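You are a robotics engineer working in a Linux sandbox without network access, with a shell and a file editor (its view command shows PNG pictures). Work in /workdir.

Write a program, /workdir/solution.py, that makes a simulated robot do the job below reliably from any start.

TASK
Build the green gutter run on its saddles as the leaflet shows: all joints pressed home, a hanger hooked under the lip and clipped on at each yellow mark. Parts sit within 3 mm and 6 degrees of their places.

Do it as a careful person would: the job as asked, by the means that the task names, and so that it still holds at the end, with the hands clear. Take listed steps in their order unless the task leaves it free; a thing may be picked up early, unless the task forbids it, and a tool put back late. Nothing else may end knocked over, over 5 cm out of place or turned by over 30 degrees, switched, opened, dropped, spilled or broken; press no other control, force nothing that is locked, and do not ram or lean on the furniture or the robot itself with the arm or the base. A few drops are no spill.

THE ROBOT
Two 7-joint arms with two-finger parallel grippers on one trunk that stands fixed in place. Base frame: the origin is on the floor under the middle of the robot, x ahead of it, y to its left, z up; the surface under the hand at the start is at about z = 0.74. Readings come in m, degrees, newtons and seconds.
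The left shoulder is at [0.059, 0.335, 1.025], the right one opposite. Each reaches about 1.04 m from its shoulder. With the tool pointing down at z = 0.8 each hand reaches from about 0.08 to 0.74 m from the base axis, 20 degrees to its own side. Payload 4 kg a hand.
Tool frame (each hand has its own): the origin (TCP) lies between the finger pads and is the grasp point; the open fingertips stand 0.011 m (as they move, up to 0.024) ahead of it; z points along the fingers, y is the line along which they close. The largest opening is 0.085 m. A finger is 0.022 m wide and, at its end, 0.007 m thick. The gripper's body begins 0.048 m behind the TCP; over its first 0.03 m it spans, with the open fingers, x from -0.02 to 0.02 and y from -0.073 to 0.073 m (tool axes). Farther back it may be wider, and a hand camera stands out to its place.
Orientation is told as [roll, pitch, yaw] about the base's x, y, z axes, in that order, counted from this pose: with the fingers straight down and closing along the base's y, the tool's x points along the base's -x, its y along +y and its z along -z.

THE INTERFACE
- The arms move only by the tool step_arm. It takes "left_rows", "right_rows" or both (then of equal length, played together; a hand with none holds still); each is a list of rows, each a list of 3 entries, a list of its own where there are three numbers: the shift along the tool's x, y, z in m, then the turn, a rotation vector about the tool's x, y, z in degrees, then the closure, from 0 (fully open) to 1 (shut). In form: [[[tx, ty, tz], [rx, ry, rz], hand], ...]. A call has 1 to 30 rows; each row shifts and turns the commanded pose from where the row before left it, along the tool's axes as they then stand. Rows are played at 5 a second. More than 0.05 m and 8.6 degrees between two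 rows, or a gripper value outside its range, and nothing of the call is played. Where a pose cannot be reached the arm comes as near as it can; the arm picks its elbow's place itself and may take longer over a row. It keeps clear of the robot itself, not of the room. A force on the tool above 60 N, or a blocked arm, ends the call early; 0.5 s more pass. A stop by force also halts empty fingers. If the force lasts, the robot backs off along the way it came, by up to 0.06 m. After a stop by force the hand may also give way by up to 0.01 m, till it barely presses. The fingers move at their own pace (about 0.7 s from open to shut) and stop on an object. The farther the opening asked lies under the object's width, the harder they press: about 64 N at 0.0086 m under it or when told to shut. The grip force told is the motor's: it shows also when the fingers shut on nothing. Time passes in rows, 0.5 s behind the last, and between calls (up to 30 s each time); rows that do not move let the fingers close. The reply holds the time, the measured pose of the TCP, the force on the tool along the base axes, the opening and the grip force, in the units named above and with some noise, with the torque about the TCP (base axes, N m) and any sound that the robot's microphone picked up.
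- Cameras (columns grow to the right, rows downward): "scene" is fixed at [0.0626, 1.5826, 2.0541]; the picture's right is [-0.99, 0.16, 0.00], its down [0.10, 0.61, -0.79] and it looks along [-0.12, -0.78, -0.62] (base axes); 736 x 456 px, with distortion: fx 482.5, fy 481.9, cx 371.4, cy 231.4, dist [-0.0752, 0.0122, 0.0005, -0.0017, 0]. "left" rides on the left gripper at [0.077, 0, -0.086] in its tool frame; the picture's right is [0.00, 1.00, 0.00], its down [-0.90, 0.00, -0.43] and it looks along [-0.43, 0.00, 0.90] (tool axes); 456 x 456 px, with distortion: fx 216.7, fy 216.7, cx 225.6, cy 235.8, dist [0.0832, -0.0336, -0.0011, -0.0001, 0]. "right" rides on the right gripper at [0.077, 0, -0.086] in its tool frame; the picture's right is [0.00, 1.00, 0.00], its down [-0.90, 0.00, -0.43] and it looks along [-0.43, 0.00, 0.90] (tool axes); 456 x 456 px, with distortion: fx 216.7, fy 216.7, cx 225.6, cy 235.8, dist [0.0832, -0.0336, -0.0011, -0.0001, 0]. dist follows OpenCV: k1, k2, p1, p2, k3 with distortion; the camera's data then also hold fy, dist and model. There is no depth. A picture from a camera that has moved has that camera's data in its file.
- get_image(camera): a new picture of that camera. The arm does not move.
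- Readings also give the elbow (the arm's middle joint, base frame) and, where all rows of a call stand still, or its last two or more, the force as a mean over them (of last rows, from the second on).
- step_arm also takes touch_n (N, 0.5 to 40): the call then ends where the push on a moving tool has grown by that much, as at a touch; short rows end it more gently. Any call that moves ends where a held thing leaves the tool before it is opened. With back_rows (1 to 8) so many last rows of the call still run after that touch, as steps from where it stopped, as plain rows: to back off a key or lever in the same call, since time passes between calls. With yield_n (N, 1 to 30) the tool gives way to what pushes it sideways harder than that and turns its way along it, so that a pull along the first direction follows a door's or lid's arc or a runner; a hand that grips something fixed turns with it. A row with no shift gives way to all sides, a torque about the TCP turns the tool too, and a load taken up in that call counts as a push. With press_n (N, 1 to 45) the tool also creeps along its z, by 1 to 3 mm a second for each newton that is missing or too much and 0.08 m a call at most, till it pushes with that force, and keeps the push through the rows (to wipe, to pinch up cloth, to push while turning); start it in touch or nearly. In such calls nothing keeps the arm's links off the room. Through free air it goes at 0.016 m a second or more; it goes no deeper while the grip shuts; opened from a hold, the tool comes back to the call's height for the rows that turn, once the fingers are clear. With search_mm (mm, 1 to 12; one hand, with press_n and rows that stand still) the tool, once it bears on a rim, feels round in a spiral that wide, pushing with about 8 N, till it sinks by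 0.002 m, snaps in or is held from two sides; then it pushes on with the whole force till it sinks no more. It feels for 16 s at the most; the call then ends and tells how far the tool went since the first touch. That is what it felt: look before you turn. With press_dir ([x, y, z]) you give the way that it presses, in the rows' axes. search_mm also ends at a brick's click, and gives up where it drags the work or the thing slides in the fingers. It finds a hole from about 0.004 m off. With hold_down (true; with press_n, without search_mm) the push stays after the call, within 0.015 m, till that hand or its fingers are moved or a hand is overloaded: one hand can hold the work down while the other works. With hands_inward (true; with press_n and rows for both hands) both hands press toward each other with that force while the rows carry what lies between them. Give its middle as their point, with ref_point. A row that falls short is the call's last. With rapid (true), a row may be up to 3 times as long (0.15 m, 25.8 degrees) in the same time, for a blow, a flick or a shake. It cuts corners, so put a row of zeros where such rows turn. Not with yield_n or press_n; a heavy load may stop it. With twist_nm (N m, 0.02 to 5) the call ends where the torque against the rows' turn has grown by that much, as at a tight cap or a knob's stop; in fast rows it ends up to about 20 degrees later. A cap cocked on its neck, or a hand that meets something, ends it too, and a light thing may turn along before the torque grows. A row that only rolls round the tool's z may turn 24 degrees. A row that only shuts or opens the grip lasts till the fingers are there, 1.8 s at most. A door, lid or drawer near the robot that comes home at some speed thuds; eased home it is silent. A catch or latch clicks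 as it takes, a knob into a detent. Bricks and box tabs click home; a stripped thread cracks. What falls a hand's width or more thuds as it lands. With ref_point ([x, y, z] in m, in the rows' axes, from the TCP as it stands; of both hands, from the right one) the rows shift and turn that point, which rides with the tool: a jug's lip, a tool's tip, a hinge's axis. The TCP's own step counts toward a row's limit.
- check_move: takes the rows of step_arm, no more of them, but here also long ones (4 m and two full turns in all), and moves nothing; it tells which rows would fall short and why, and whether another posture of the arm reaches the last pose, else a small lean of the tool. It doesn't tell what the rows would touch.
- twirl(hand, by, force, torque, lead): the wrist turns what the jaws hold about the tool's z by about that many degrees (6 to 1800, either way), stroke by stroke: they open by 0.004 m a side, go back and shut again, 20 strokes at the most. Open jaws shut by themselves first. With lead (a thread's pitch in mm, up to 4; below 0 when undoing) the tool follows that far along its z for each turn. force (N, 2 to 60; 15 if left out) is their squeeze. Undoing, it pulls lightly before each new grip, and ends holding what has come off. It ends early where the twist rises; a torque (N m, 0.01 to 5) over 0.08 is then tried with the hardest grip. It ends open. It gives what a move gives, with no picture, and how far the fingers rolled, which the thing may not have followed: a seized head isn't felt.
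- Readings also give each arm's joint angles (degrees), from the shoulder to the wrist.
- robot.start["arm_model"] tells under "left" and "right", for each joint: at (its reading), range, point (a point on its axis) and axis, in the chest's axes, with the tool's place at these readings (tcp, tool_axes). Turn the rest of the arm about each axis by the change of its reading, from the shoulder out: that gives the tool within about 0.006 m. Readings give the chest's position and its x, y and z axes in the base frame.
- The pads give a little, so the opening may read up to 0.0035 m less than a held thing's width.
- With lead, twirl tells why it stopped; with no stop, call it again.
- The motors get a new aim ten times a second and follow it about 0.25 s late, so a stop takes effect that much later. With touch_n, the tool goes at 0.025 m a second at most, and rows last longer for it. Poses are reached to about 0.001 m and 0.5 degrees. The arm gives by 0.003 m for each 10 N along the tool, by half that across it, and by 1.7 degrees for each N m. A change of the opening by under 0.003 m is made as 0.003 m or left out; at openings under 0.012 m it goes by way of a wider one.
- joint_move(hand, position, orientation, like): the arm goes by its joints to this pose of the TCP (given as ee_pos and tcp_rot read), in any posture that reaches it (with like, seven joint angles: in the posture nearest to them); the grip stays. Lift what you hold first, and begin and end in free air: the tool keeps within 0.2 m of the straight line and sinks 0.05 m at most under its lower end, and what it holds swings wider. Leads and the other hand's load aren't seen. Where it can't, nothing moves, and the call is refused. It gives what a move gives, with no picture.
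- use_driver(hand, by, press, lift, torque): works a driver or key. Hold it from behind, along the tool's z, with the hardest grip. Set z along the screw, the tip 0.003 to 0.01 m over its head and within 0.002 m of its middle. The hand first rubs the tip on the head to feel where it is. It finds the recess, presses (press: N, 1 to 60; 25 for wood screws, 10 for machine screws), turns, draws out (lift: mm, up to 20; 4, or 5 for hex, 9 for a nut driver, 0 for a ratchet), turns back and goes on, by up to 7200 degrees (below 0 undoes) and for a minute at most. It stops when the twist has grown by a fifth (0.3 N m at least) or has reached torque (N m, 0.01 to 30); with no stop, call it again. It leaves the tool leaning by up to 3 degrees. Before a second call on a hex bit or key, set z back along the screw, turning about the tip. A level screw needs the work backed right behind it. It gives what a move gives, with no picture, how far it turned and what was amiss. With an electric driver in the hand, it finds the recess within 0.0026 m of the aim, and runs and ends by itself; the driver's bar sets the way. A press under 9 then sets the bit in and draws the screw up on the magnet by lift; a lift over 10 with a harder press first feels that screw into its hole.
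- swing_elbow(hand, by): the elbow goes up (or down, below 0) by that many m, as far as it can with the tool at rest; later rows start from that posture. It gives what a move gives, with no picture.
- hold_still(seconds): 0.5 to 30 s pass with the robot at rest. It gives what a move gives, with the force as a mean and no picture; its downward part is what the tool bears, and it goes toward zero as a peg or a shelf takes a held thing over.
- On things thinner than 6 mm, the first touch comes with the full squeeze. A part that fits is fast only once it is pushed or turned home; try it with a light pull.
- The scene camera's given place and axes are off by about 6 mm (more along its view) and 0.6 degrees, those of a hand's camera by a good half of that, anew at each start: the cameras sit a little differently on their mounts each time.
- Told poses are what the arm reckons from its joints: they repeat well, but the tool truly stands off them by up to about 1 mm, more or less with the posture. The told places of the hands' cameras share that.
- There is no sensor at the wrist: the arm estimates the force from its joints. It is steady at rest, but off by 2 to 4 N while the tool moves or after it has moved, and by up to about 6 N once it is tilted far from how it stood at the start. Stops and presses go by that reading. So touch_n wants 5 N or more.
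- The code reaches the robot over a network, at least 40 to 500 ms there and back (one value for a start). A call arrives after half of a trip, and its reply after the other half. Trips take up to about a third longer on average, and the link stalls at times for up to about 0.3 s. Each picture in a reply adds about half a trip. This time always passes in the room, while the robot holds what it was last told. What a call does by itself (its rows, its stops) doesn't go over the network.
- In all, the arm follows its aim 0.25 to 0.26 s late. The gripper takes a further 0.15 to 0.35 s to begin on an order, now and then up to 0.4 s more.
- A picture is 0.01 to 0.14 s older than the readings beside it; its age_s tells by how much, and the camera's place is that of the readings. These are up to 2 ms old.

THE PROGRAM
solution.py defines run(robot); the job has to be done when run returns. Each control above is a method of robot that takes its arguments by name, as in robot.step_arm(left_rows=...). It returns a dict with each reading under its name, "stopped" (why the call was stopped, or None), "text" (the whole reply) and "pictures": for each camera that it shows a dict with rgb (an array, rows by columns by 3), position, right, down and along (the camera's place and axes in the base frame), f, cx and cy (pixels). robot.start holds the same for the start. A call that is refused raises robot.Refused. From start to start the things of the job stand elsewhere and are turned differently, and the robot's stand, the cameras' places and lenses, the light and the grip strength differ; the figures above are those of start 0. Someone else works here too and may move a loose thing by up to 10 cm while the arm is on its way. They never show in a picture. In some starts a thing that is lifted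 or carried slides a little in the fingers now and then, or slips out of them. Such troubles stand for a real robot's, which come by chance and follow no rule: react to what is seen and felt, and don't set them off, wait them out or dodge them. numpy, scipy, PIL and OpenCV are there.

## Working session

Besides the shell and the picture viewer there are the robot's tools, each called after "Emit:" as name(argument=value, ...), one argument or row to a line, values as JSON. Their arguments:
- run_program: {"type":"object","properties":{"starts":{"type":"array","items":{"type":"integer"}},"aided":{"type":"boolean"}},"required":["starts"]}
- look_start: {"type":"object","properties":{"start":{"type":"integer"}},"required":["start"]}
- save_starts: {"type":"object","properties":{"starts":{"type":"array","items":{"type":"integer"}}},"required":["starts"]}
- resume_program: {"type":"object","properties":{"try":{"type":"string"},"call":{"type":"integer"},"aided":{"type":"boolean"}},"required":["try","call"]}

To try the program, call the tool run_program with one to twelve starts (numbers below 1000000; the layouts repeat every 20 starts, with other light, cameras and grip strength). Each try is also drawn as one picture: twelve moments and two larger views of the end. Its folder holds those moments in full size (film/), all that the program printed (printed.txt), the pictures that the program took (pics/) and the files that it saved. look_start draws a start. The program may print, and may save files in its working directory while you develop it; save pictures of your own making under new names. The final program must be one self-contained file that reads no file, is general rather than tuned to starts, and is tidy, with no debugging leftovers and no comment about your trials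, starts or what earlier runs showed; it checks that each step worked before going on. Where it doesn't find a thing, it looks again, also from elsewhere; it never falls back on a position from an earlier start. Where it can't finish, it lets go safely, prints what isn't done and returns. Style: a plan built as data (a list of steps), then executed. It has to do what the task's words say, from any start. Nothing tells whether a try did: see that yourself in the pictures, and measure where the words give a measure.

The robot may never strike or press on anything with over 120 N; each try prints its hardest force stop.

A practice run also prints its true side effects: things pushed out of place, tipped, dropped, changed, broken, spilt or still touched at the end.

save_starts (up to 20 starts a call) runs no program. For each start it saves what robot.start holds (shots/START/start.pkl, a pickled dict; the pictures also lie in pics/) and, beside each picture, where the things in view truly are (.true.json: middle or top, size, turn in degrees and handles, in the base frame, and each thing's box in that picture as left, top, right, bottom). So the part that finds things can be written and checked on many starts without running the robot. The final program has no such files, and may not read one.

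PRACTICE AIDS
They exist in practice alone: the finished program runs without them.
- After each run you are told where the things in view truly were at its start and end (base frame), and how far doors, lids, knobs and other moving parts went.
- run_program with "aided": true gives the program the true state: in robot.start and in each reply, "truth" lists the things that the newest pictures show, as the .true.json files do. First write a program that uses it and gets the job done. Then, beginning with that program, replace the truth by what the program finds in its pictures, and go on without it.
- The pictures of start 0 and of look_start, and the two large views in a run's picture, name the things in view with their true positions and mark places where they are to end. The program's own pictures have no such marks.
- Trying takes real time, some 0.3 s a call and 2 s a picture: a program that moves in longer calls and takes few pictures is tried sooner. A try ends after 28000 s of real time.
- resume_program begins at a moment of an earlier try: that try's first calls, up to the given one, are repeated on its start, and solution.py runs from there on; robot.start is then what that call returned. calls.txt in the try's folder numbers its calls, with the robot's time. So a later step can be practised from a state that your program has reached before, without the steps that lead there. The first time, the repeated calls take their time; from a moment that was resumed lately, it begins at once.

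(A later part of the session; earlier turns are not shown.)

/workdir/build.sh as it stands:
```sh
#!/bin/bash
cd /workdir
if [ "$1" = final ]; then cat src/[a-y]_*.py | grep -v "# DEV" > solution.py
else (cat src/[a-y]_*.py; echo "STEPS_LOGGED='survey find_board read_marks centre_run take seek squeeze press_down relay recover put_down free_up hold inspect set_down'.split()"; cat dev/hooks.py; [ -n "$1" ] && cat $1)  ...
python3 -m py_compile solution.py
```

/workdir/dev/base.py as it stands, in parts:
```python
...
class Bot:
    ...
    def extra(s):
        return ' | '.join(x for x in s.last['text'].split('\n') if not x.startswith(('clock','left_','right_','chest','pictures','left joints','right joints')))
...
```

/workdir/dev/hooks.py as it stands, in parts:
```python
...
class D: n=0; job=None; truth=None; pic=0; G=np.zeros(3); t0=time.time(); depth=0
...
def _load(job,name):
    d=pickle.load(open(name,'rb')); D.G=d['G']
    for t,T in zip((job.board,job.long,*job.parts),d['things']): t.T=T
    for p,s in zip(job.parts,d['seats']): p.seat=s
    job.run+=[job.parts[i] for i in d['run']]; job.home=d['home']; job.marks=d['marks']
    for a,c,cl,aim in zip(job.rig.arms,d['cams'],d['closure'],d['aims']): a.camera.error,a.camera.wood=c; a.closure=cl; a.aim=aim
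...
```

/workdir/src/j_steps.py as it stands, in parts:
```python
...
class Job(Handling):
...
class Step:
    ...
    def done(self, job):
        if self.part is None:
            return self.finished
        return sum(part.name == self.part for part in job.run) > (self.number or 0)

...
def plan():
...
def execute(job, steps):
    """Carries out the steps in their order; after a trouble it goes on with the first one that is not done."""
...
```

```bash
cd /workdir; cat src/i_hands.py
```

```text
# ---------------------------------------------------------------- taking, carrying and laying down

STEEPEST = 60  # the most that a hand leans to turn a part over


class Handling(Bench):

    @property
    def loose(self):
        return [part for part in self.parts if part not in self.run]

    def fits(self, room, T, grip, closed=None):
        """Whether the hand has room to come in along its fingers to a tool pose, and to shut there."""
        for width, back in (closed or grip.width, 0), *((grip.opening, back) for back in (0, 15, 30, 50, 75, 110, 160)):
            points = apply(T @ at(z=-back), hand_shape(round(width)).cloud)
            if points[:, 2].min() < self.level - 10 or room.touches(points, 2.5 if closed else 3):
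                return False
        return apply(inv(self.board.T), points)[:, 0].max() < 200

    def shun(self, T):
        """A cost that keeps a grip that has failed from being tried again at once."""
        return 40 * sum(far < 10 and angle < 20 for far, angle in (apart(T, miss) for miss in self.misses))

    def choose(self, parts, arms, places):
        """A part, hand and grip with room to take the part and reach to bring it to these places on the run."""
        options = []
        for part in parts:
            for rank, grip in enumerate(part.grips):
                for twin in part.twins(15):
                    T = twin @ grip.tool
                    poses = [T, T @ at(z=-50), *(self.long.T @ place @ grip.tool for place in places)]
                    cost = rank + sum(apart(T, poses[-1])) / 30 + self.shun(T)
                    options += [(cost + max(map(arm.stretch, poses)) / 30, part, twin, arm, grip)
                                for arm in arms if lean_of(T) < 50 and all(map(arm.reaches, poses))]
        rooms = {part: Room(self.without(part)) for part in parts}
        for _, part, twin, arm, grip in sorted(options, key=lambda option: option[0]):
            if self.fits(rooms[part], twin @ grip.tool, grip):
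                part.T = twin
                return part, arm, grip
        return None

    def above(self, T):
        """The tool pose, back along the fingers, at which the open hand is over everything."""
        relief, points = Relief(self.things, 8), hand_shape(85).cloud
        poses = [T @ at(z=-back) for back in range(45, 250, 15)]
        return next((B for B in poses if relief.room(apply(B, points)) > 12), poses[-1])

    def look_again(self, part, arm, grip):
        """Brings the hand over a part for a last look. Returns False if the part is no longer where it was."""
        arm.jaws(OPEN)
        normal = part.T[:3, 1] * -np.sign(part.shape.middle[1])
        if part.slot is not None and abs(normal[2]) < 0.5:  # from above, a standing cap is seen only edge on
            self.travel(arm, self.viewpoint(arm, part.middle, (-30 * normal[1], 30 * normal[0], 180), 190))
        else:
            self.travel(arm, self.above(part.T @ grip.tool))
        before = part.T
        if fit([part], [self.rig.look(arm)], self.things, vec(4, 4, 0.1, 0.3, 0.3, 4), reaches=(9, 5, 3, 2)) < SEEN:
            part.T = before
            self.misses.append(part.T @ grip.tool)
            part.lose()
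            return False
        if part.shape.is_round:
            part.T = spun_like(part.T, before)
        return part.shape.gap(before, part.T) < 5

    def pick(self, part, arm, grip):
        """Grips a part. Returns False if it is no longer where it was."""
        if not self.look_again(part, arm, grip):
            return False
        T = part.T @ grip.tool
        if apart(arm.T, T)[1] > 8:
            self.travel(arm, self.above(T))
        arm.jaws(grip.opening)
        arm.settle(T @ at(z=-42), speed=80)
        self.grasp(part, arm, grip, T, blocked=arm.go(T, touch_n=14, may_stop=True))
        self.lift_off(arm)
        return True

    def grasp(self, part, arm, grip, T, blocked=None):
        """Shuts the fingers on a part, with the tool at this pose, and checks by their opening that they have it."""
        if not blocked:
            arm.jaws(grip.shut)
        if blocked or abs(arm.width - grip.width) > 3.5 or arm.width < 0.8:
            arm.jaws(grip.opening)
            self.misses.append(T)
            part.lose()
            raise Trouble(f"the fingers missed the {part.name}")
        off = unscrew(inv(arm.T) @ T) * (1, 0, 1, 0, 1, 0)  # the pads centre the part and turn it square to them
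        arm.load, arm.grip, arm.held, arm.likeness = part, grip, screw(off) @ inv(grip.tool), None
        part.T, arm.trail = arm.T @ arm.held, []

    def draw_out(self, arm):
        """Slides a part that has just been gripped out from under whatever overhangs it."""
        others = self.without(arm.load) if arm.load.slot is None else self.without(arm.load, self.board)
        room, points = Room(others), apply(arm.T, arm.bulk[::2])

        def scrape(shift):
            path = np.r_[np.linspace((0, 0, 7), (*shift, 7), 4), np.linspace((*shift, 7), (*shift, 140), 20)]
            return sum(room.touches(points + step, 5) for step in path) + np.linalg.norm(shift) / 5

        if scrape((0, 0)) > 2:
            shifts = [far * vec(np.cos(a), np.sin(a)) for far in (0, 8, 20, 45, 80) for a in np.arange(8 if far else 1) * np.pi / 4]
            arm.go(at(z=7) @ arm.aim, at(*min(shifts, key=scrape), 7) @ arm.aim, speed=40)

    def lift_off(self, arm):
        """Notes how a part that has just been gripped looks in the hand: before it can slide, unless it is hidden there."""

        def in_view(lift):
            eye = apply(arm.T, EYE)
            rays = apply(arm.load.T, arm.load.shape.cloud[::5]) - eye
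            return np.mean(cast(eye + (0, 0, lift), rays, self.without(arm.load))[1] < 0.95) < 0.15

        wanted = arm.load.slot is None  # a cap is looked at by the other hand
        if wanted and in_view(0):
            arm.likeness = Likeness(self.rig.look(arm), arm.load)
        self.draw_out(arm)
        if wanted and arm.likeness is None:
            arm.go(at(z=next(filter(in_view, range(0, 120, 10)), 120) + 10) @ arm.aim, speed=100)
            arm.likeness = Likeness(self.rig.look(arm), arm.load)
        arm.trail = []

    def take(self, parts, arms, places):
        """Takes one of these parts so that it can be brought to these places; returns the hand that has it."""
        for _ in range(10):
            for part in parts:
                if part.T is None:
                    self.seek(part)
            choice = self.choose(parts, arms, places)
            if choice is None:
                self.free_up(parts[0])
            elif self.pick(*choice):
                return choice[1]
        raise Trouble(f"the {parts[0].name} cannot be taken")

    def tool_for(self, arm, place):
        """The tool pose that has the held part at this place in the long gutter's frame."""
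        return self.long.T @ place @ inv(arm.held)

    def bring(self, arm, place):
        """Carries the held part to a place by the run, and sets it there by sight."""
        self.travel(arm, self.tool_for(arm, place))
        self.aim_at(arm, place)

    def aim_at(self, arm, place):
        for _ in range(3):
            self.sight(arm)
            off = arm.load.shape.gap(arm.load.T, self.long.T @ place)
            arm.aim = arm.T
            arm.settle(self.tool_for(arm, place), speed=30, spin=10)
            if off < 3:
                break
        arm.tare()

    def let_go(self, arm, opening=None):
        arm.load = None
        arm.jaws(opening or arm.grip.opening)

    # ---- laying down and turning over

    def free_spots(self, part):
        """The roomiest places on the board's front strip."""
        points = np.concatenate([apply(inv(self.board.T) @ thing.T, thing.shape.cloud) for thing in self.without(part)])
        spots = np.array([(x, y) for x in (-165, -150, -180) for y in range(-480, 290, 15)], float)
        room = cKDTree(points[points[:, 2] > BOARD_TOP + 3, :2]).query(spots)[0].clip(None, 90)
        far = np.abs(spots - (-165, apply(inv(self.board.T), part.middle)[1])) @ (0.7, 0.04)
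        chosen = []
        for spot in spots[np.argsort(far - room)]:
            if len(chosen) < 7 and all(np.linalg.norm(spot - other) > 40 for other in chosen):
                chosen.append(spot)
        return chosen

    def restings(self, part, tool):
        """The ways to hold a part so that it falls into one of its rests when let go, each as a cost and an orientation.

        tool is the tool's pose in the part's frame. The orientation is None for a cap's slot."""
        for rank, (rest, basin) in enumerate(part.rests):
            lean, axis = lean_of(rest @ tool), unit(np.cross((0, 0, -1), (rest @ tool)[:3, 2]))
            for tilt in {max(lean - most, 0) for most in (45, STEEPEST)}:
                for heading in (0, 30, -30, 60, -60, 90, -90, 135, -135, 180) if tilt <= basin else ():
                    cost = 150 * rank + 1.5 * tilt + (lean - tilt) / 2 + abs(heading) / 5
                    if part.slot is None or rank:
                        yield cost, turn("z", heading) @ screw(np.r_[0, 0, 0, -np.radians(tilt) * axis]) @ rest
                    elif heading == 0:
                        yield cost, None

    def landing(self, part, arm, grip, orientation, spots, room):
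        """The tool pose with which a hand can lay a part down in this orientation, if there is one."""
        if orientation is None:
            places = [self.board.T @ part.slot]
        else:
            middle, low = apply(orientation, part.shape.middle), apply(orientation, part.shape.cloud)[:, 2].min()
            places = [self.board.T @ at(*(spot - middle[:2]), BOARD_TOP - low) @ orientation for spot in spots]
        for place in places:
            T, points = place @ grip.tool, apply(place, part.shape.cloud[::3])
            if (arm.reaches(T) and arm.reaches(T @ at(z=-70)) and arm.reaches(at(z=60) @ T)
                    and (orientation is None or not room.touches(points + (0, 0, 13), 12)) and self.fits(room, T, grip)):
                return T
        return None

    def set_down(self, arm, T):
        """Lowers the held part till the board bears it, feeling for the gap of a slot, and lets go."""
        part = arm.load
        self.travel(arm, at(z=55) @ T, sag=35)
        arm.go(at(z=-2) @ T, touch_n=7, may_stop=True)
        if part.slot is not None and arm.T[2, 3] > T[2, 3] + 9:
            arm.feel_for_gap()
        arm.go(arm.T, speed=20)
        self.let_go(arm)
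        part.lose()
        self.withdraw(arm, 90)

    def put_down(self, arm):
        """Lays down what a hand holds, as well as its grip allows."""
        part, spots, room = arm.load, self.free_spots(arm.load), Room(self.without(arm.load))
        grip = Grip(inv(arm.held), arm.grip.opening, arm.grip.shut, arm.grip.width)
        as_held = inv(self.board.T) @ pose(rotation=part.T[:3, :3])
        for _, orientation in [*sorted(self.restings(part, grip.tool), key=lambda entry: entry[0]), (0, as_held)]:
            T = self.landing(part, arm, grip, orientation, spots, room)
            if T is not None:
                return self.set_down(arm, T)
        return self.set_down(arm, at(z=-Relief(self.without(part)).room(apply(arm.T, arm.bulk))) @ arm.T)

    def relay(self, part):
        """Takes a part any way it can be taken and lays it down in a better way. Returns False if there is none."""
        room, whole_room, spots = Room(self.without(part)), Room(self.things), self.free_spots(part)
        options = [(cost + lean_of(T) / 2 + grip.weakness(part.shape) + self.shun(T), twin, grip, orientation)
                   for twin in part.twins(45) for grip in part.pinches for T in [twin @ grip.tool]
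                   if lean_of(T) <= STEEPEST and grip.weakness(part.shape) < 90
                   for cost, orientation in self.restings(part, grip.tool)]
        free = {}
        for _, twin, grip, orientation in sorted(options, key=lambda option: option[0]):
            T, key = twin @ grip.tool, (id(twin), grip)
            for arm in sorted(self.rig.arms, key=lambda arm: -arm.sign * T[1, 3]):
                if not (arm.reaches(T) and arm.reaches(T @ at(z=-70))):
                    continue
                if key not in free:
                    free[key] = self.fits(whole_room, T, grip, grip.width + 8)
                landing = self.landing(part, arm, grip, orientation, spots, room) if free[key] else None
                if landing is not None and arm.can_pass(at(z=120) @ T, T, at(z=60) @ T, at(z=60) @ landing, landing):
                    part.T = twin
                    if self.pick(part, arm, grip):
                        self.set_down(arm, landing @ inv(grip.tool) @ inv(arm.held))
                    return True
        return False

    def free_up(self, part):
        """Lays a part so that it can be taken, or else moves a neighbour out of the way."""
        room = Room([part])
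        near = [other for other in self.loose if other is part or other.T is not None and other.slot is None
                and room.touches(apply(other.T, other.shape.cloud), 70)]
        for other in sorted(near, key=lambda other: np.linalg.norm(other.middle - part.middle)):
            if self.relay(other):
                if other.T is None:
                    self.seek(other)
                return
        raise Trouble(f"there is no way to take the {part.name}")
```

```bash
cd /workdir; cat src/j_steps.py
```

```text
# ---------------------------------------------------------------- the steps

SIDE = 19.5  # from the TCP to the flat side of the open gripper
SADDLE = -238.0  # the near face of the short gutter's first saddle
HARDEST = 54  # the most that a joint is pressed with
ATTEMPTS = 5  # at each step
HOOKING = [(-30, 110, 30), (-36, 64, 30), (-47, 63.5, 30), (-52, 65, 30), (-56.5, 67, 22), (-59, 67.5, 15), (-58, 67.5, 8),
           (-55, 67, 4), (-54, 67, 0)]  # the way of a hanger's heel: x, z and tilt


def hanger_place(y, x, z, tilt):
    """A hanger whose heel, the foot of its hook, is at this place, with its back end raised by the tilt."""
    return at(x, y, z) @ turn("y", -tilt) @ at(58.5, 0, -6)


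class Job(Handling):

    # ---- pressing

    def along(self, arm, by):
        """The arm's aim, shifted along the run."""
        return at(*(by * self.long.T[:3, 1])) @ arm.aim

    def end_post(self, arm, yaw, end, gap):
        """Where the side of an open gripper stands square before an end of the run."""
        return self.long.T @ at(8, end + arm.sign * (SIDE + gap), -5) @ down(yaw)

    def stand_by(self, arm, yaw, end):
        arm.jaws(OPEN)
        self.travel(arm, at(z=125) @ self.end_post(arm, yaw, end, 9))
        self.track_run([self.rig.look(arm)])
        post = self.end_post(arm, yaw, end, 9)
        arm.go(at(z=125) @ post, at(z=30) @ post, speed=100)
        if arm.go(post, touch_n=14, may_stop=True):
            raise Trouble("something is in the way at the gutter's end")
        arm.tare()
        self.posted.append(arm)

    def hold(self, arm, frame, grips):
        """Takes hold of the run with the first of these grips that the hand can reach."""
        room = Room(self.things)
        grip = next((grip for grip in grips if arm.reaches(at(z=60) @ frame @ grip.tool)
                     and self.fits(room, frame @ grip.tool, grip, 14)), None)
        if grip is None:
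            raise Trouble(f"the {arm.side} hand finds no hold on the run")
        tool = inv(self.long.T) @ frame @ grip.tool
        arm.jaws(OPEN)
        self.travel(arm, self.above(self.long.T @ tool))
        self.track_run([self.rig.look(arm)])
        arm.jaws(grip.opening)
        arm.settle(self.long.T @ tool @ at(z=-48), speed=80)
        if arm.go(self.long.T @ tool, touch_n=14, may_stop=True):
            raise Trouble("the fingers met something at the run")
        arm.jaws(0)
        arm.tare()
        self.posted.append(arm)

    def squeeze(self, part, share=1.0, square=(), most=HARDEST):
        """Both hands press toward each other, harder and harder, until a part snaps home. Returns whether it did.

        With a share under 1, the right hand takes only that much of the push and a saddle the rest.
        The hands that are to stay square work against the tilt that the push gives them."""
        arms, attitudes = self.rig.arms, {arm: arm.aim[:3, :3] for arm in square}
        span = self.left.T[1, 3] - self.right.T[1, 3]
        try:
            for want in range(5, most + 1, 4):
                if self.rig.snaps or self.left.T[1, 3] - self.right.T[1, 3] < span - 22:
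                    break
                pushes = vec(*(arm.sign * arm.force @ self.long.T[:3, 1] for arm in arms))
                steps = (0.7 * (want * vec(1, share) - (pushes if share < 1 else pushes.mean()))).clip(-3, 4)
                # An arm that lags far behind its aim soon counts as blocked, so the last push is a brief one.
                last = most == HARDEST and (want > most - 4 or max(apart(arm.T, arm.aim)[0] for arm in arms) > 32)
                if last:
                    steps = max(most - pushes[0], 8) * vec(1, share ** 0.5)
                goals = {arm: self.along(arm, -arm.sign * step) for arm, step in zip(arms, steps.clip(None, 20))}
                for arm, attitude in attitudes.items():
                    goals[arm] = goals[arm] @ screw(0.7 * unscrew(pose(rotation=arm.T[:3, :3].T @ attitude)))
                if self.rig.go({arm: [T] for arm, T in goals.items()}, speed=100 if last else 15, pause=2, may_stop=True) or last:
                    break
        finally:
            if self.rig.snaps:
                self.join(part)
            self.rig.go({arm: [arm.T] for arm in self.rig.arms}, speed=40, pause=2, may_stop=True)
        return part in self.run

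    def press_home(self, arm, part, **how):
        """Lifts a sleeve that has come in low till it bears the gutter's end, which sets its height, and presses it on."""
        for _ in range(3):
            arm.go(at(z=4.5) @ arm.aim, speed=10)
            if self.squeeze(part, **how):
                return
        raise Trouble(f"the {part.name} does not snap")

    def press_down(self, arm, most, step=4.0):
        """Presses straight down until a snap or this force."""
        for _ in range(int(45 / step)):
            if self.rig.snaps or arm.force[2] > most or arm.creep(at(z=-step) @ arm.aim, speed=25, may_stop=True):
                break
        arm.go(arm.T, speed=40, may_stop=True)
        return self.rig.snaps > 0

    def join(self, part):
        """Counts a part as fixed to the run."""
        part.T = self.long.T @ part.seat
        self.run.append(part)
        self.rig.snaps = 0
        for arm in self.rig.arms:
            arm.load, arm.trail = None, []

    def lies_at(self, part, place, within):
        if part.T is None:
            self.seek(part)
        return part.shape.gap(part.T, self.long.T @ place) < within

    # ---- the leaflet's steps

    def put_joiner(self, joiner):
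        """The joiner is held by its lip, and a saddle backs its floor against the other hand's push."""
        left, right = self.rig.arms
        self.take([joiner], [right], [joiner.seat])
        self.stand_by(left, 90, LONG)
        self.bring(right, at(0, -38, -2) @ joiner.seat)
        left.go(self.end_post(left, 90, LONG, 0), speed=20)
        self.slide_on(right, at(z=-2) @ joiner.seat)
        slide = SADDLE + JOINER + 4 - (inv(self.board.T) @ self.long.T @ joiner.seat)[1, 3]
        self.rig.go({arm: [self.along(arm, slide)] for arm in self.rig.arms}, speed=30, pause=2)
        self.press_home(right, joiner, share=0.53)
        self.place_run(self.board.T @ self.home)
        self.rig.go({left: [self.end_post(left, 90, LONG, 12)], right: [self.tool_for(right, joiner.seat)]}, speed=30)
        right.settle(self.tool_for(right, joiner.seat))
        self.let_go(right)
        self.raise_hands()

    def slide_on(self, arm, place):
        """Slides the held part along the run into its place."""
        arm.go(self.tool_for(arm, place), speed=20, pause=2)
        if abs(arm.force @ self.long.T[:3, 1]) > 12 or not self.lies_at(arm.load, place, 7):
            raise Trouble(f"the {arm.load.name} catches on the way in")

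    def put_short(self, short):
        left, right = self.rig.arms
        if not self.lies_at(short, at(y=-4) @ short.seat, 6):
            self.take([short], [right], [short.seat])
            self.stand_by(left, 90, LONG)
            astray = inv(self.board.T @ self.home) @ self.long.T
            saddled = inv(astray) @ at(y=astray[1, 3] - 38) @ short.seat
            self.bring(right, at(z=16) @ saddled)
            right.go(self.tool_for(right, at(z=1.5) @ saddled), touch_n=8, may_stop=True)
            if not self.lies_at(short, saddled, 5):
                raise Trouble("the short gutter does not sink into its saddles")
            right.go(self.tool_for(right, at(0, -36, 1) @ short.seat), speed=20)
            left.go(self.end_post(left, 90, LONG, 0), speed=20)
            self.slide_on(right, at(0, -2, 0.5) @ short.seat)
            self.let_go(right)
            self.withdraw(right)
        else:
            self.stand_by(left, 90, LONG)
            left.go(self.end_post(left, 90, LONG, 0), speed=20)
        end = (inv(self.long.T) @ short.T)[1, 3] - SHORT
        self.stand_by(right, 270, end)
        right.go(self.end_post(right, 270, end, 0), speed=20)
        if not self.squeeze(short):
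            raise Trouble("the short gutter does not snap")
        self.rig.go({arm: [self.along(arm, arm.sign * 10)] for arm in self.rig.arms}, speed=30)
        self.raise_hands()

    def read_marks(self):
        for lean, y in ((-35, 0), (-25, 0), (-35, -160), (-35, 160)):
            arm = self.left if y > 0 else self.right
            self.travel(arm, self.viewpoint(arm, apply(self.long.T, (40, y - 257 * (y == 0), 0)), (0, lean, 180), 220))
            views = [self.rig.look(arm)]
            self.track_run(views)
            for gutter in (self.long, self.named("short gutter")):
                for mark in yellow_marks(gutter, views, self.without(gutter)):
                    mark += (inv(self.long.T) @ gutter.T)[1, 3]
                    if all(abs(mark - known) > 20 for known in self.marks):
                        self.marks = sorted([*self.marks, mark])
            if len(self.marks) == 3:
                return
        raise Trouble("the three yellow marks are not found")

    def put_hanger(self, number):
        y = self.marks[number]
        way = [hanger_place(y, *point) for point in HOOKING]
        hangers = [part for part in self.loose if part.name == "hanger"]
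        arm = self.take([part for part in hangers if part.last_seen is not None][:1] or hangers, self.rig.arms, [way[0], way[-1]])
        hanger = arm.load
        hanger.seat = hanger_place(y, -55, 67.5, 0)
        self.bring(arm, way[0])
        arm.go(self.tool_for(arm, way[1]), speed=60)
        self.aim_at(arm, way[1])
        arm.go(*(self.tool_for(arm, place) for place in way[2:4]), speed=20, pause=0)
        self.sight(arm)
        arm.go(*(self.tool_for(arm, place) for place in way[3:6]), speed=20, spin=10, pause=0)
        self.sight(arm)
        if np.linalg.norm(arm.force) > 12:
            raise Trouble("the hanger's hook does not go under the lip")
        for place in way[5:]:
            arm.creep(self.tool_for(arm, place), speed=20, spin=10)
        self.press_down(arm, 30, 5)
        self.sight(arm)
        if not self.lies_at(hanger, hanger.seat, 5):
            raise Trouble("the hanger does not clip on")
        self.let_go(arm)
        self.join(hanger)
        self.withdraw(arm)

    def lower_into(self, arm, heights):
        """Lowers the held part, by sight, through these heights over its seat and on till it is borne."""
        part = arm.load
        self.travel(arm, self.tool_for(arm, at(z=heights[0]) @ part.seat))
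        for height in heights[1:]:
            self.aim_at(arm, at(z=height) @ part.seat)
        arm.go(self.tool_for(arm, part.seat), touch_n=9, may_stop=True)
        arm.go(arm.T, speed=20)
        if not self.lies_at(part, part.seat, 13):
            raise Trouble(f"the {part.name} does not go in")

    def put_outlet(self, outlet):
        if not self.lies_at(outlet, outlet.seat, 8):
            arm = self.take([outlet], self.rig.arms, [outlet.seat])
            self.lower_into(arm, (125, 90, 36))
            self.let_go(arm, 66)
            outlet.T = self.long.T @ outlet.seat
            arm.go(outlet.T @ at(z=70) @ down(180), speed=60)
        else:
            arm = min(self.rig.arms, key=lambda arm: arm.stretch(outlet.T @ down(180)))
            self.travel(arm, outlet.T @ at(z=150) @ down(180))
        arm.jaws(44)
        arm.go(outlet.T @ at(z=65) @ down(180), speed=60)
        arm.tare()
        arm.go(outlet.T @ at(z=33 + fingertip(44)) @ down(180), speed=25)
        if not self.press_down(arm, HARDEST):
            outlet.lose()
            raise Trouble("the outlet does not snap")
        self.join(outlet)
        self.withdraw(arm, 100)

    def put_strainer(self, strainer):
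        if not self.lies_at(strainer, strainer.seat, 4):
            arm = self.take([strainer], self.rig.arms, [strainer.seat])
            self.lower_into(arm, (115, 70, 28))
            self.let_go(arm, 68)
            self.withdraw(arm)
            agree = fit([strainer], [self.rig.look(arm)], self.things, vec(2, 2, 5, 4, 4, 0.1))
            if agree < SEEN or not self.lies_at(strainer, strainer.seat, 5):
                strainer.lose()
                raise Trouble("the strainer is not seen in the outlet")
        self.join(strainer)

    def carry_cap(self, arm):
        """Takes a cap to the run's end so low that, should it slip, it stands on the board before it leaves the pads."""
        cap = arm.load
        place = at(0, arm.sign * 45, -2) @ cap.seat
        for _ in range(4):
            stand, way = arm.aim, self.way(arm, self.tool_for(arm, place))
            if arm.go(*way, touch_n=9, may_stop=True):
                arm.go(way[0], speed=30)
            else:
                self.sight_across(arm)
                if cap.shape.gap(arm.held, inv(arm.grip.tool)) < 10:
                    arm.trail = []
                    return
                stand = self.long.T @ at(z=cap.slot[2, 3] + 2) @ place @ arm.grip.tool
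            arm.go(at(z=-2) @ stand, touch_n=7, may_stop=True)
            self.let_go(arm, 13)
            arm.settle(stand, speed=30)
            self.grasp(cap, arm, arm.grip, stand)
        raise Trouble(f"the {cap.name} keeps sliding in the fingers")

    def put_cap(self, cap):
        arm, other = self.rig.arms if cap.name == "left cap" else self.rig.arms[::-1]
        self.take([cap], [arm], [cap.seat])
        self.carry_cap(arm)
        if arm is self.left:
            end = self.named("short gutter").seat[1, 3] - SHORT
            self.stand_by(other, 90, end)
            other.go(self.end_post(other, 90, end, 0), speed=20)
        else:
            grips = [Grip(at(15, -1, z) @ leaning(lean), 20) for z in (78, 84) for lean in (0, 10)]
            self.hold(other, self.named("left cap").T, grips)
        arm.settle(self.tool_for(arm, at(0, arm.sign * 22, -2) @ cap.seat), speed=40, spin=10)
        arm.tare()
        self.slide_on(arm, at(0, arm.sign * 1.5, -2) @ cap.seat)
        low = arm.T[2, 3]
        self.press_home(arm, cap, square=[arm], most=45)
        arm.go(at(z=low + 3 - arm.T[2, 3]) @ arm.aim, speed=10)
        self.let_go(arm, 15)
        if arm is self.left:
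            other.go(self.along(other, -10), speed=30)
        else:
            other.jaws(15)
        self.raise_hands()

    def centre_run(self, within=1.5):
        """Sets the run back where the long gutter lay at first, with a hand on the back wall near each end."""
        for leeway in (0, 0.5, 1, 1.5):
            self.inspect()
            home = self.board.T @ self.home
            if max(part.shape.gap(part.T, home @ inv(self.long.T) @ part.T) for part in self.run) < within + leeway:
                return
            far = (-310, -225) if self.named("short gutter") in self.run else ()
            self.hold(self.left, self.long.T, wall_grips((70, 0, -30) if far else (140, 70, 0)))
            self.hold(self.right, self.long.T, wall_grips(far or (-95,)))
            goals = {arm: home @ inv(self.long.T) @ arm.T for arm in self.rig.arms}
            if self.long.T[2, 3] > home[2, 3] + 1:
                self.rig.go({arm: [at(z=8) @ arm.aim, at(z=12) @ T] for arm, T in goals.items()}, speed=15, spin=10)
            for _ in range(5):
                for arm in goals:
                    arm.aim = arm.T
                self.rig.go({arm: [T] for arm, T in goals.items()}, speed=15, spin=10, pause=2)
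                if max(apart(arm.T, T)[0] for arm, T in goals.items()) < 0.7:
                    break
            self.place_run(home)
            for arm in goals:
                arm.jaws(18)
            for arm in goals:
                self.withdraw(arm)
                arm.jaws(OPEN)
            self.posted = []
        raise Trouble("the run does not come to lie in its place")

    def stand_clear(self):
        """Backs both hands out and lays down what they hold."""
        for arm in sorted(self.rig.arms, key=lambda arm: bool(arm.load)):
            if not arm.load and arm.width < 10:
                arm.jaws(18)
            arm.retrace()
        if self.home is not None:
            self.raise_hands()
        for arm in self.rig.arms:
            if arm.load:
                self.put_down(arm)
            arm.jaws(OPEN)

    def count_losses(self):
        """After a joint has come apart: finds the part that has to be put on again."""
        views = self.inspect()
        ends = [part for part in self.run[1:] if part.slot is not None]
        gone = [cap for cap in ends if fit([cap], views, self.things, vec(1, 1, 1, 1, 1, 1)) < SEEN]
        for part in gone or [part for part in self.run if part.name in ("joiner", "short gutter")][-1:]:
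            self.run.remove(part)
            part.lose()
        self.rig.snaps = self.rig.pops = 0

    def recover(self):
        """Makes ready for another attempt: the hands empty, the run on its saddles."""
        self.stand_clear()
        if self.rig.pops:
            self.count_losses()
        if self.home is not None:
            self.centre_run(6)


@dataclass
class Step:
    what: str
    action: Callable
    part: str = None  # the part that it puts on the run
    number: int = None  # which hanger
    failures: int = 0
    finished: bool = False

    def done(self, job):
        if self.part is None:
            return self.finished
        return sum(part.name == self.part for part in job.run) > (self.number or 0)

    def carry_out(self, job):
        arguments = [] if self.part is None else [job.named(self.part) if self.number is None else self.number]
        self.action(job, *arguments)
        self.finished = True


def plan():
    return [Step("find the board and the parts", Job.survey),
            Step("press the joiner onto the long gutter", Job.put_joiner, "joiner"),
            Step("press the short gutter into the joiner", Job.put_short, "short gutter"),
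            Step("find the yellow marks", Job.read_marks),
            *(Step(f"hook and clip on hanger {number + 1}", Job.put_hanger, "hanger", number) for number in range(3)),
            Step("press the outlet into its hole", Job.put_outlet, "outlet"),
            Step("set the strainer into the outlet", Job.put_strainer, "strainer"),
            Step("press on the left cap", Job.put_cap, "left cap"),
            Step("press on the right cap", Job.put_cap, "right cap"),
            Step("set the run in its place on the saddles", Job.centre_run)]


def execute(job, steps):
    """Carries out the steps in their order; after a trouble it goes on with the first one that is not done."""
    troubled, refused = False, job.rig.robot.Refused
    while todo := [step for step in steps if not step.done(job)]:
        step = todo[0]
        if step.failures == ATTEMPTS:
            with suppress(Trouble, refused):
                job.stand_clear()
            print("not done:", "; ".join(step.what for step in todo))
            return
        try:
            if troubled:
                job.recover()
            else:
                step.carry_out(job)
            troubled = False
        except (Trouble, refused) as trouble:
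            print(f"{step.what}: {trouble}")
            troubled = True
            step.failures += 1
    print("the gutter run is built")


def run(robot):
    execute(Job(robot), plan())
```

```bash
cd /workdir; cat dev/hooks.py; cat dev/lg.sh
```

```text
# ================= DEV HOOKS
import pickle,time,os,traceback
np.set_printoptions(suppress=True,precision=1,linewidth=200)
_log=open('log.txt','w',buffering=1)
J=open('joints.txt','w',buffering=1)
def log(*a): print(*a,file=_log)
class D: n=0; job=None; truth=None; pic=0; G=np.zeros(3); t0=time.time(); depth=0
_NAMES={'long gutter':'long','short gutter':'short','left cap':'left-hand','right cap':'right-hand'}
def _truth(t):
    if not D.truth or t.name=='board': return ''
    c=[u for u in D.truth if _NAMES.get(t.name,t.name) in u['name']]
    if not c: return ''
    p=apply(t.T,t.shape.cloud); m=t.middle; u=min(c,key=lambda u:np.linalg.norm(np.array(u['centre'])*1000-m))
    return f"err{m-np.array(u['centre'])*1000} y{u.get('yaw')} t{u.get('tilt')}"
def _pose(t): return f"{t.name} {t.middle-D.G} {Rot.from_matrix(t.T[:3,:3]).as_euler('xyz',degrees=True)}"
_call=Rig.call
def call(self,control,**k):
    r=_call(self,control,**k); D.n+=1; l=self.now
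    s=' '.join(x for x in l['text'].split('\n') if x.startswith('heard') or 'reach' in x)
    out=f"#{D.n} [{l['clock']:.0f}]"
    for a in self.arms:
        if f'{a.side}_rows' in k or k.get('hand')==a.side:
            st=stance(a.T); out+=f" {a.side[0].upper()}{st[:3]-D.G}{st[3:]} F{a.force.round().astype(int)} w{a.width:.1f} d{apart(a.T,a.aim)[0]:.1f}"
            J.write(f"{D.n} {a.side} {a.read('joint angles')} {a.read('elbow')*1000} {a.read('wrist_force')}\n")
    log(out,(r or '')[:90],s[:70]); return r
Rig.call=call
def look(self,arm):
    r=self.robot.get_image(camera=arm.side); D.n+=1; D.truth=r.get('truth'); pic=r['pictures'][arm.side]
    v=View(pic,arm.camera,[a.hand for a in self.arms]); v.n=D.n; j=D.job
    pickle.dump(dict(pic={k:(cv2.imencode('.png',x)[1] if k=='rgb' else x) for k,x in pic.items()},side=arm.side,truth=D.truth,hands=[(a.T,a.width) for a in self.arms],error=arm.camera.error,wood=arm.camera.wood,
        things=[(t.name,t.T) for t in j.things],load=[j.things.index(a.load) if a.load in j.things else None for a in self.arms],run=[j.things.index(t) for t in j.run if t in j.things]),open(f'v{D.n:03d}.pkl','wb'))
    log(f"#{D.n} look {arm.side}"); return v
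Rig.look=look
def _wrapfit(f,name):
    def g(things,*a,**k):
        D.depth+=1; before=things[0].T
        try: r=f(things,*a,**k)
        finally: D.depth-=1
        if not D.depth:
            t=things[0]; mv='' if before is None else f"moved{t.middle-apply(before,t.shape.middle)}"
            log(f"     {name} {r:.2f} n{getattr(fit0,'n',0) or getattr(globals()['fit'],'n',0)} {getattr(globals()['best_fit'],'all','') if name=='best' else ''} {_pose(t)} {mv} {_truth(t)}")
        return r
    return g
fit0=fit; fit=_wrapfit(fit,'fit'); best_fit=_wrapfit(best_fit,'best')
_init=Bench.__init__
def init(self,robot): D.job=self; _init(self,robot)
Bench.__init__=init
def _wrapstep(cls,name):
    f=getattr(cls,name)
    def g(self,*a,**k):
        log(f"--- {name} {[getattr(x,'name',getattr(x,'side',x)) for x in a if not isinstance(x,(list,tuple,np.ndarray))]} real {time.time()-D.t0:.0f}")
        try: r=f(self,*a,**k)
        except Exception as e:
            log('!!!',name,type(e).__name__,e if isinstance(e,Trouble) else traceback.format_exc()); raise
        if name=='find_board': D.G=np.r_[np.round(self.long.T[:2,3]/10)*10,788]
        if name in('survey','read_marks'): log('marks',np.array(self.marks),'level',self.level,[a.camera.error for a in self.rig.arms])
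        return r
    setattr(cls,name,g)
for _n in dir(Job):
    if _n.startswith('put_') or _n in STEPS_LOGGED: _wrapstep(Job,_n)

_follow=Likeness.follow
def follow(self,view,part,tool):
    r=_follow(self,view,part,tool); log(f"     follow {r:.2f} {Likeness.info[0]} {_pose(part)} {_truth(part)}"); return r
Likeness.follow=follow

# state for resumed runs
def _save(job,name):
    pickle.dump(dict(G=D.G,things=[t.T for t in (job.board,job.long,*job.parts)],seats=[p.seat for p in job.parts],run=[job.parts.index(p) for p in job.run[1:]],home=job.home,marks=job.marks,
        cams=[(a.camera.error,a.camera.wood) for a in job.rig.arms],closure=[a.closure for a in job.rig.arms],aims=[a.aim for a in job.rig.arms]),open(name,'wb'))
def _load(job,name):
    d=pickle.load(open(name,'rb')); D.G=d['G']
    for t,T in zip((job.board,job.long,*job.parts),d['things']): t.T=T
    for p,s in zip(job.parts,d['seats']): p.seat=s
    job.run+=[job.parts[i] for i in d['run']]; job.home=d['home']; job.marks=d['marks']
    for a,c,cl,aim in zip(job.rig.arms,d['cams'],d['closure'],d['aims']): a.camera.error,a.camera.wood=c; a.closure=cl; a.aim=aim
_carry=Step.carry_out
def carry_out(self,job):
    if job.home is not None: _save(job,f's{D.n:03d}.pkl')
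    log(f'=== {self.what} (state {D.n})'); return _carry(self,job)
Step.carry_out=carry_out
_can=Arm.can_pass
def can_pass(self,*way):
    r=_can(self,*way); D.n+=1; log(f'#{D.n} can_pass',self.side,r,stance(way[1])-np.r_[D.G,0,0,0],stance(way[-1])-np.r_[D.G,0,0,0]); return r
Arm.can_pass=can_pass
#!/bin/bash
# lg.sh RUN_start from to : compact log by call number
f=$(ls -d /workdir/runs/$1*|head -1)/log.txt
awk -v a=$2 -v b=$3 '/^#/{n=substr($1,2)+0} n>=a&&n<=b' $f | grep -v " look " | sed -E 's/\[ +/[/g; s/ +/ /g; s/ \]/]/g; s/long gutter/run/' | cut -c1-${4:-200}
```

```bash
cd /workdir; grep "===" runs/057_start16/log.txt; grep "===" runs/057_start15/log.txt; ls runs/057_start16 | head -20; cat dev/ed.py; nproc; free -g
```

```text
=== find the board and the parts (state 0)
=== press the joiner onto the long gutter (state 23)
=== press the short gutter into the joiner (state 55)
=== find the yellow marks (state 105)
=== hook and clip on hanger 1 (state 107)
=== hook and clip on hanger 2 (state 140)
=== hook and clip on hanger 3 (state 175)
=== press the outlet into its hole (state 207)
=== set the strainer into the outlet (state 242)
=== press on the left cap (state 265)
=== press on the right cap (state 297)
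=== set the run in its place on the saddles (state 330)
=== find the board and the parts (state 0)
=== press the joiner onto the long gutter (state 23)
=== press the short gutter into the joiner (state 54)
=== find the yellow marks (state 92)
=== hook and clip on hanger 1 (state 94)
=== hook and clip on hanger 2 (state 128)
=== hook and clip on hanger 3 (state 161)
=== press the outlet into its hole (state 193)
=== set the strainer into the outlet (state 226)
=== press on the left cap (state 252)
=== press on the right cap (state 284)
=== set the run in its place on the saddles (state 314)
calls.txt
film.png
joints.txt
log.txt
printed.txt
s023.pkl
s055.pkl
s105.pkl
s107.pkl
s140.pkl
s175.pkl
s207.pkl
s242.pkl
s265.pkl
s297.pkl
s330.pkl
solution.py
v004.pkl
v005.pkl
v007.pkl
def sub(f,a,b,n=1):
    f='/workdir/'+f; s=open(f).read(); assert s.count(a)>=1,(f,a); assert n==0 or s.count(a)==1,('many',f,a); open(f,'w').write(s.replace(a,b))
def between(f,a,z,b):
    "replace from a up to (not including) z"
    f='/workdir/'+f; s=open(f).read(); i=s.index(a); j=s.index(z,i+1) if z else len(s); open(f,'w').write(s[:i]+b+s[j:])
2
               total        used        free      shared  buff/cache   available
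Mem:               3           0           3           0           0           3
Swap:              0           0           0
```

```bash
cd /workdir; cat > dev/mkres.sh <<'EOF'
#!/bin/bash
# mkres.sh RUN_startS STATE [nsteps] [extra.py] : build a solution that resumes at that state
cat > /tmp/res.py <<E
def run(robot):
    job=Job(robot); _load(job,'/workdir/runs/$1/s$(printf %03d $2).pkl'); D.n=$2
    steps=plan()
    steps[0].finished=True
    if len(job.marks)==3: steps[3].finished=True
    todo=[s for s in steps if not s.done(job)][:${3:-20}]
    if 'prepare' in globals(): todo=prepare(job,todo) or todo
    execute(job,todo)
E
[ -n "$4" ] && cat $4 >> /tmp/res.py
cd /workdir; ./build.sh /tmp/res.py
EOF
chmod +x dev/mkres.sh; dev/mkres.sh 057_start16 265; sed -n 263,268p runs/057_start16/calls.txt | cut -c1-150
```

```text
263 457.1 s step_arm
264 458.7 s step_arm
265 458.8 s get_image
266 460.2 s step_arm
267 463.3 s step_arm
268 463.5 s get_image
```

Emit:
resume_program(
  try="057_start16",
  call=265,
  aided=true,
)

```text
start 16: the program ran to its end; ended at 641 s after 101 calls; force stops 0; side effects: none; picture: runs/058_start16/film.png
truly, at the start (base frame, m): long green gutter middle [0.57, 0.1, 0.833], turned -90.0 degrees; hidden hanger middle [0.407, 0.09, 0.773], turned -90.0 degrees; hidden hanger middle [0.407, 0.015, 0.773], turned -90.0 degrees; hidden hanger middle [0.407, -0.06, 0.773], turned -90.0 degrees; wire leaf strainer middle [0.324, 0.147, 0.789], turned 84.0 degrees; green slip joiner middle [0.407, -0.156, 0.799], turned 0.0 degrees; short green gutter middle [0.407, -0.33, 0.797], turned 0.0 degrees; green left-hand end cap middle [0.572, 0.368, 0.8], turned -180.0 degrees; green right-hand end cap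 middle [0.572, -0.365, 0.8], turned 0.0 degrees; drop outlet middle [0.4, 0.252, 0.768], turned -109.0 degrees; clip middle [0.47, 0.09, 0.774], turned to -6.0 degrees (shut -6.0, open 25.0); gutter kit board middle [0.5, 0.0, 0.768], turned -90.0 degrees
truly, at the end (base frame, m): long green gutter middle [0.571, 0.101, 0.833], turned -90.0 degrees; hidden hanger middle [0.574, 0.216, 0.871], turned -90.0 degrees; hidden hanger middle [0.574, 0.025, 0.871], turned -90.0 degrees; hidden hanger middle [0.574, -0.166, 0.87], turned -90.0 degrees; wire leaf strainer middle [0.593, 0.122, 0.81], turned 77.0 degrees; green slip joiner middle [0.571, -0.06, 0.831], turned 0.0 degrees; short green gutter middle [0.571, -0.156, 0.833], turned 0.0 degrees; green left-hand end cap middle [0.571, 0.257, 0.831], turned -180.0 degrees; green right-hand end cap middle [0.571, -0.247, 0.831], turned 0.0 degrees; drop outlet middle [0.592, 0.121, 0.777], turned -109.0 degrees; clip middle [0.637, 0.216, 0.872], turned to -3.9 degrees (shut -6.0, open 25.0); clip middle [0.638, -0.166, 0.871], turned to -1.9 degrees (shut -6.0, open 25.0); clip middle [0.637, 0.025, 0.872], turned to -3.9 degrees (shut -6.0, open 25.0); gutter kit board middle [0.5, 0.0, 0.768], turned -90.0 degrees; orange crew t-shirt middle [0.833, -0.302, 0.784], its own corners (two of the hem, then the upper outer ends) [[0.927, -0.294, 0.743], [0.823, -0.321, 0.742], [0.914, -0.173, 0.752], [0.902, -0.362, 0.741]], the middle of its top edge [0.723, -0.27, 0.744], 12% lying open; gutter leaflet middle [0.927, 0.15, 0.873], turned -86.0 degrees
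truly, parts that move: clip turns from -6 (shut) to 25 (open) degrees: -6 at the start, -6 to -1.8 on the way, -1.9 at the end; clip turns from -6 (shut) to 25 (open) degrees: -3.5 at the start, -3.5 to -3.5 on the way, -3.5 at the end; clip turns from -6 (shut) to 25 (open) degrees: -3.9 at the start, -3.9 to -3.9 on the way, -3.9 at the end; clip turns from -6 (shut) to 25 (open) degrees: -3.9 at the start, -3.9 to -2.7 on the way, -2.7 at the end; clip turns from -6 (shut) to 25 (open) degrees: -3.9 at the start, -3.9 to -2.7 on the way, -2.7 at the end; clip turns from -6 (shut) to 25 (open) degrees: -1.9 at the start, -1.9 to -1.9 on the way, -1.9 at the end; clip turns from -6 (shut) to 25 (open) degrees: -1.9 at the start, -2.1 to -1.9 on the way, -2.1 at the end; clip turns from -6 (shut) to 25 (open) degrees: -1.9 at the start, -1.9 to -1.9 on the way, -1.9 at the end
the gutter run is built
```

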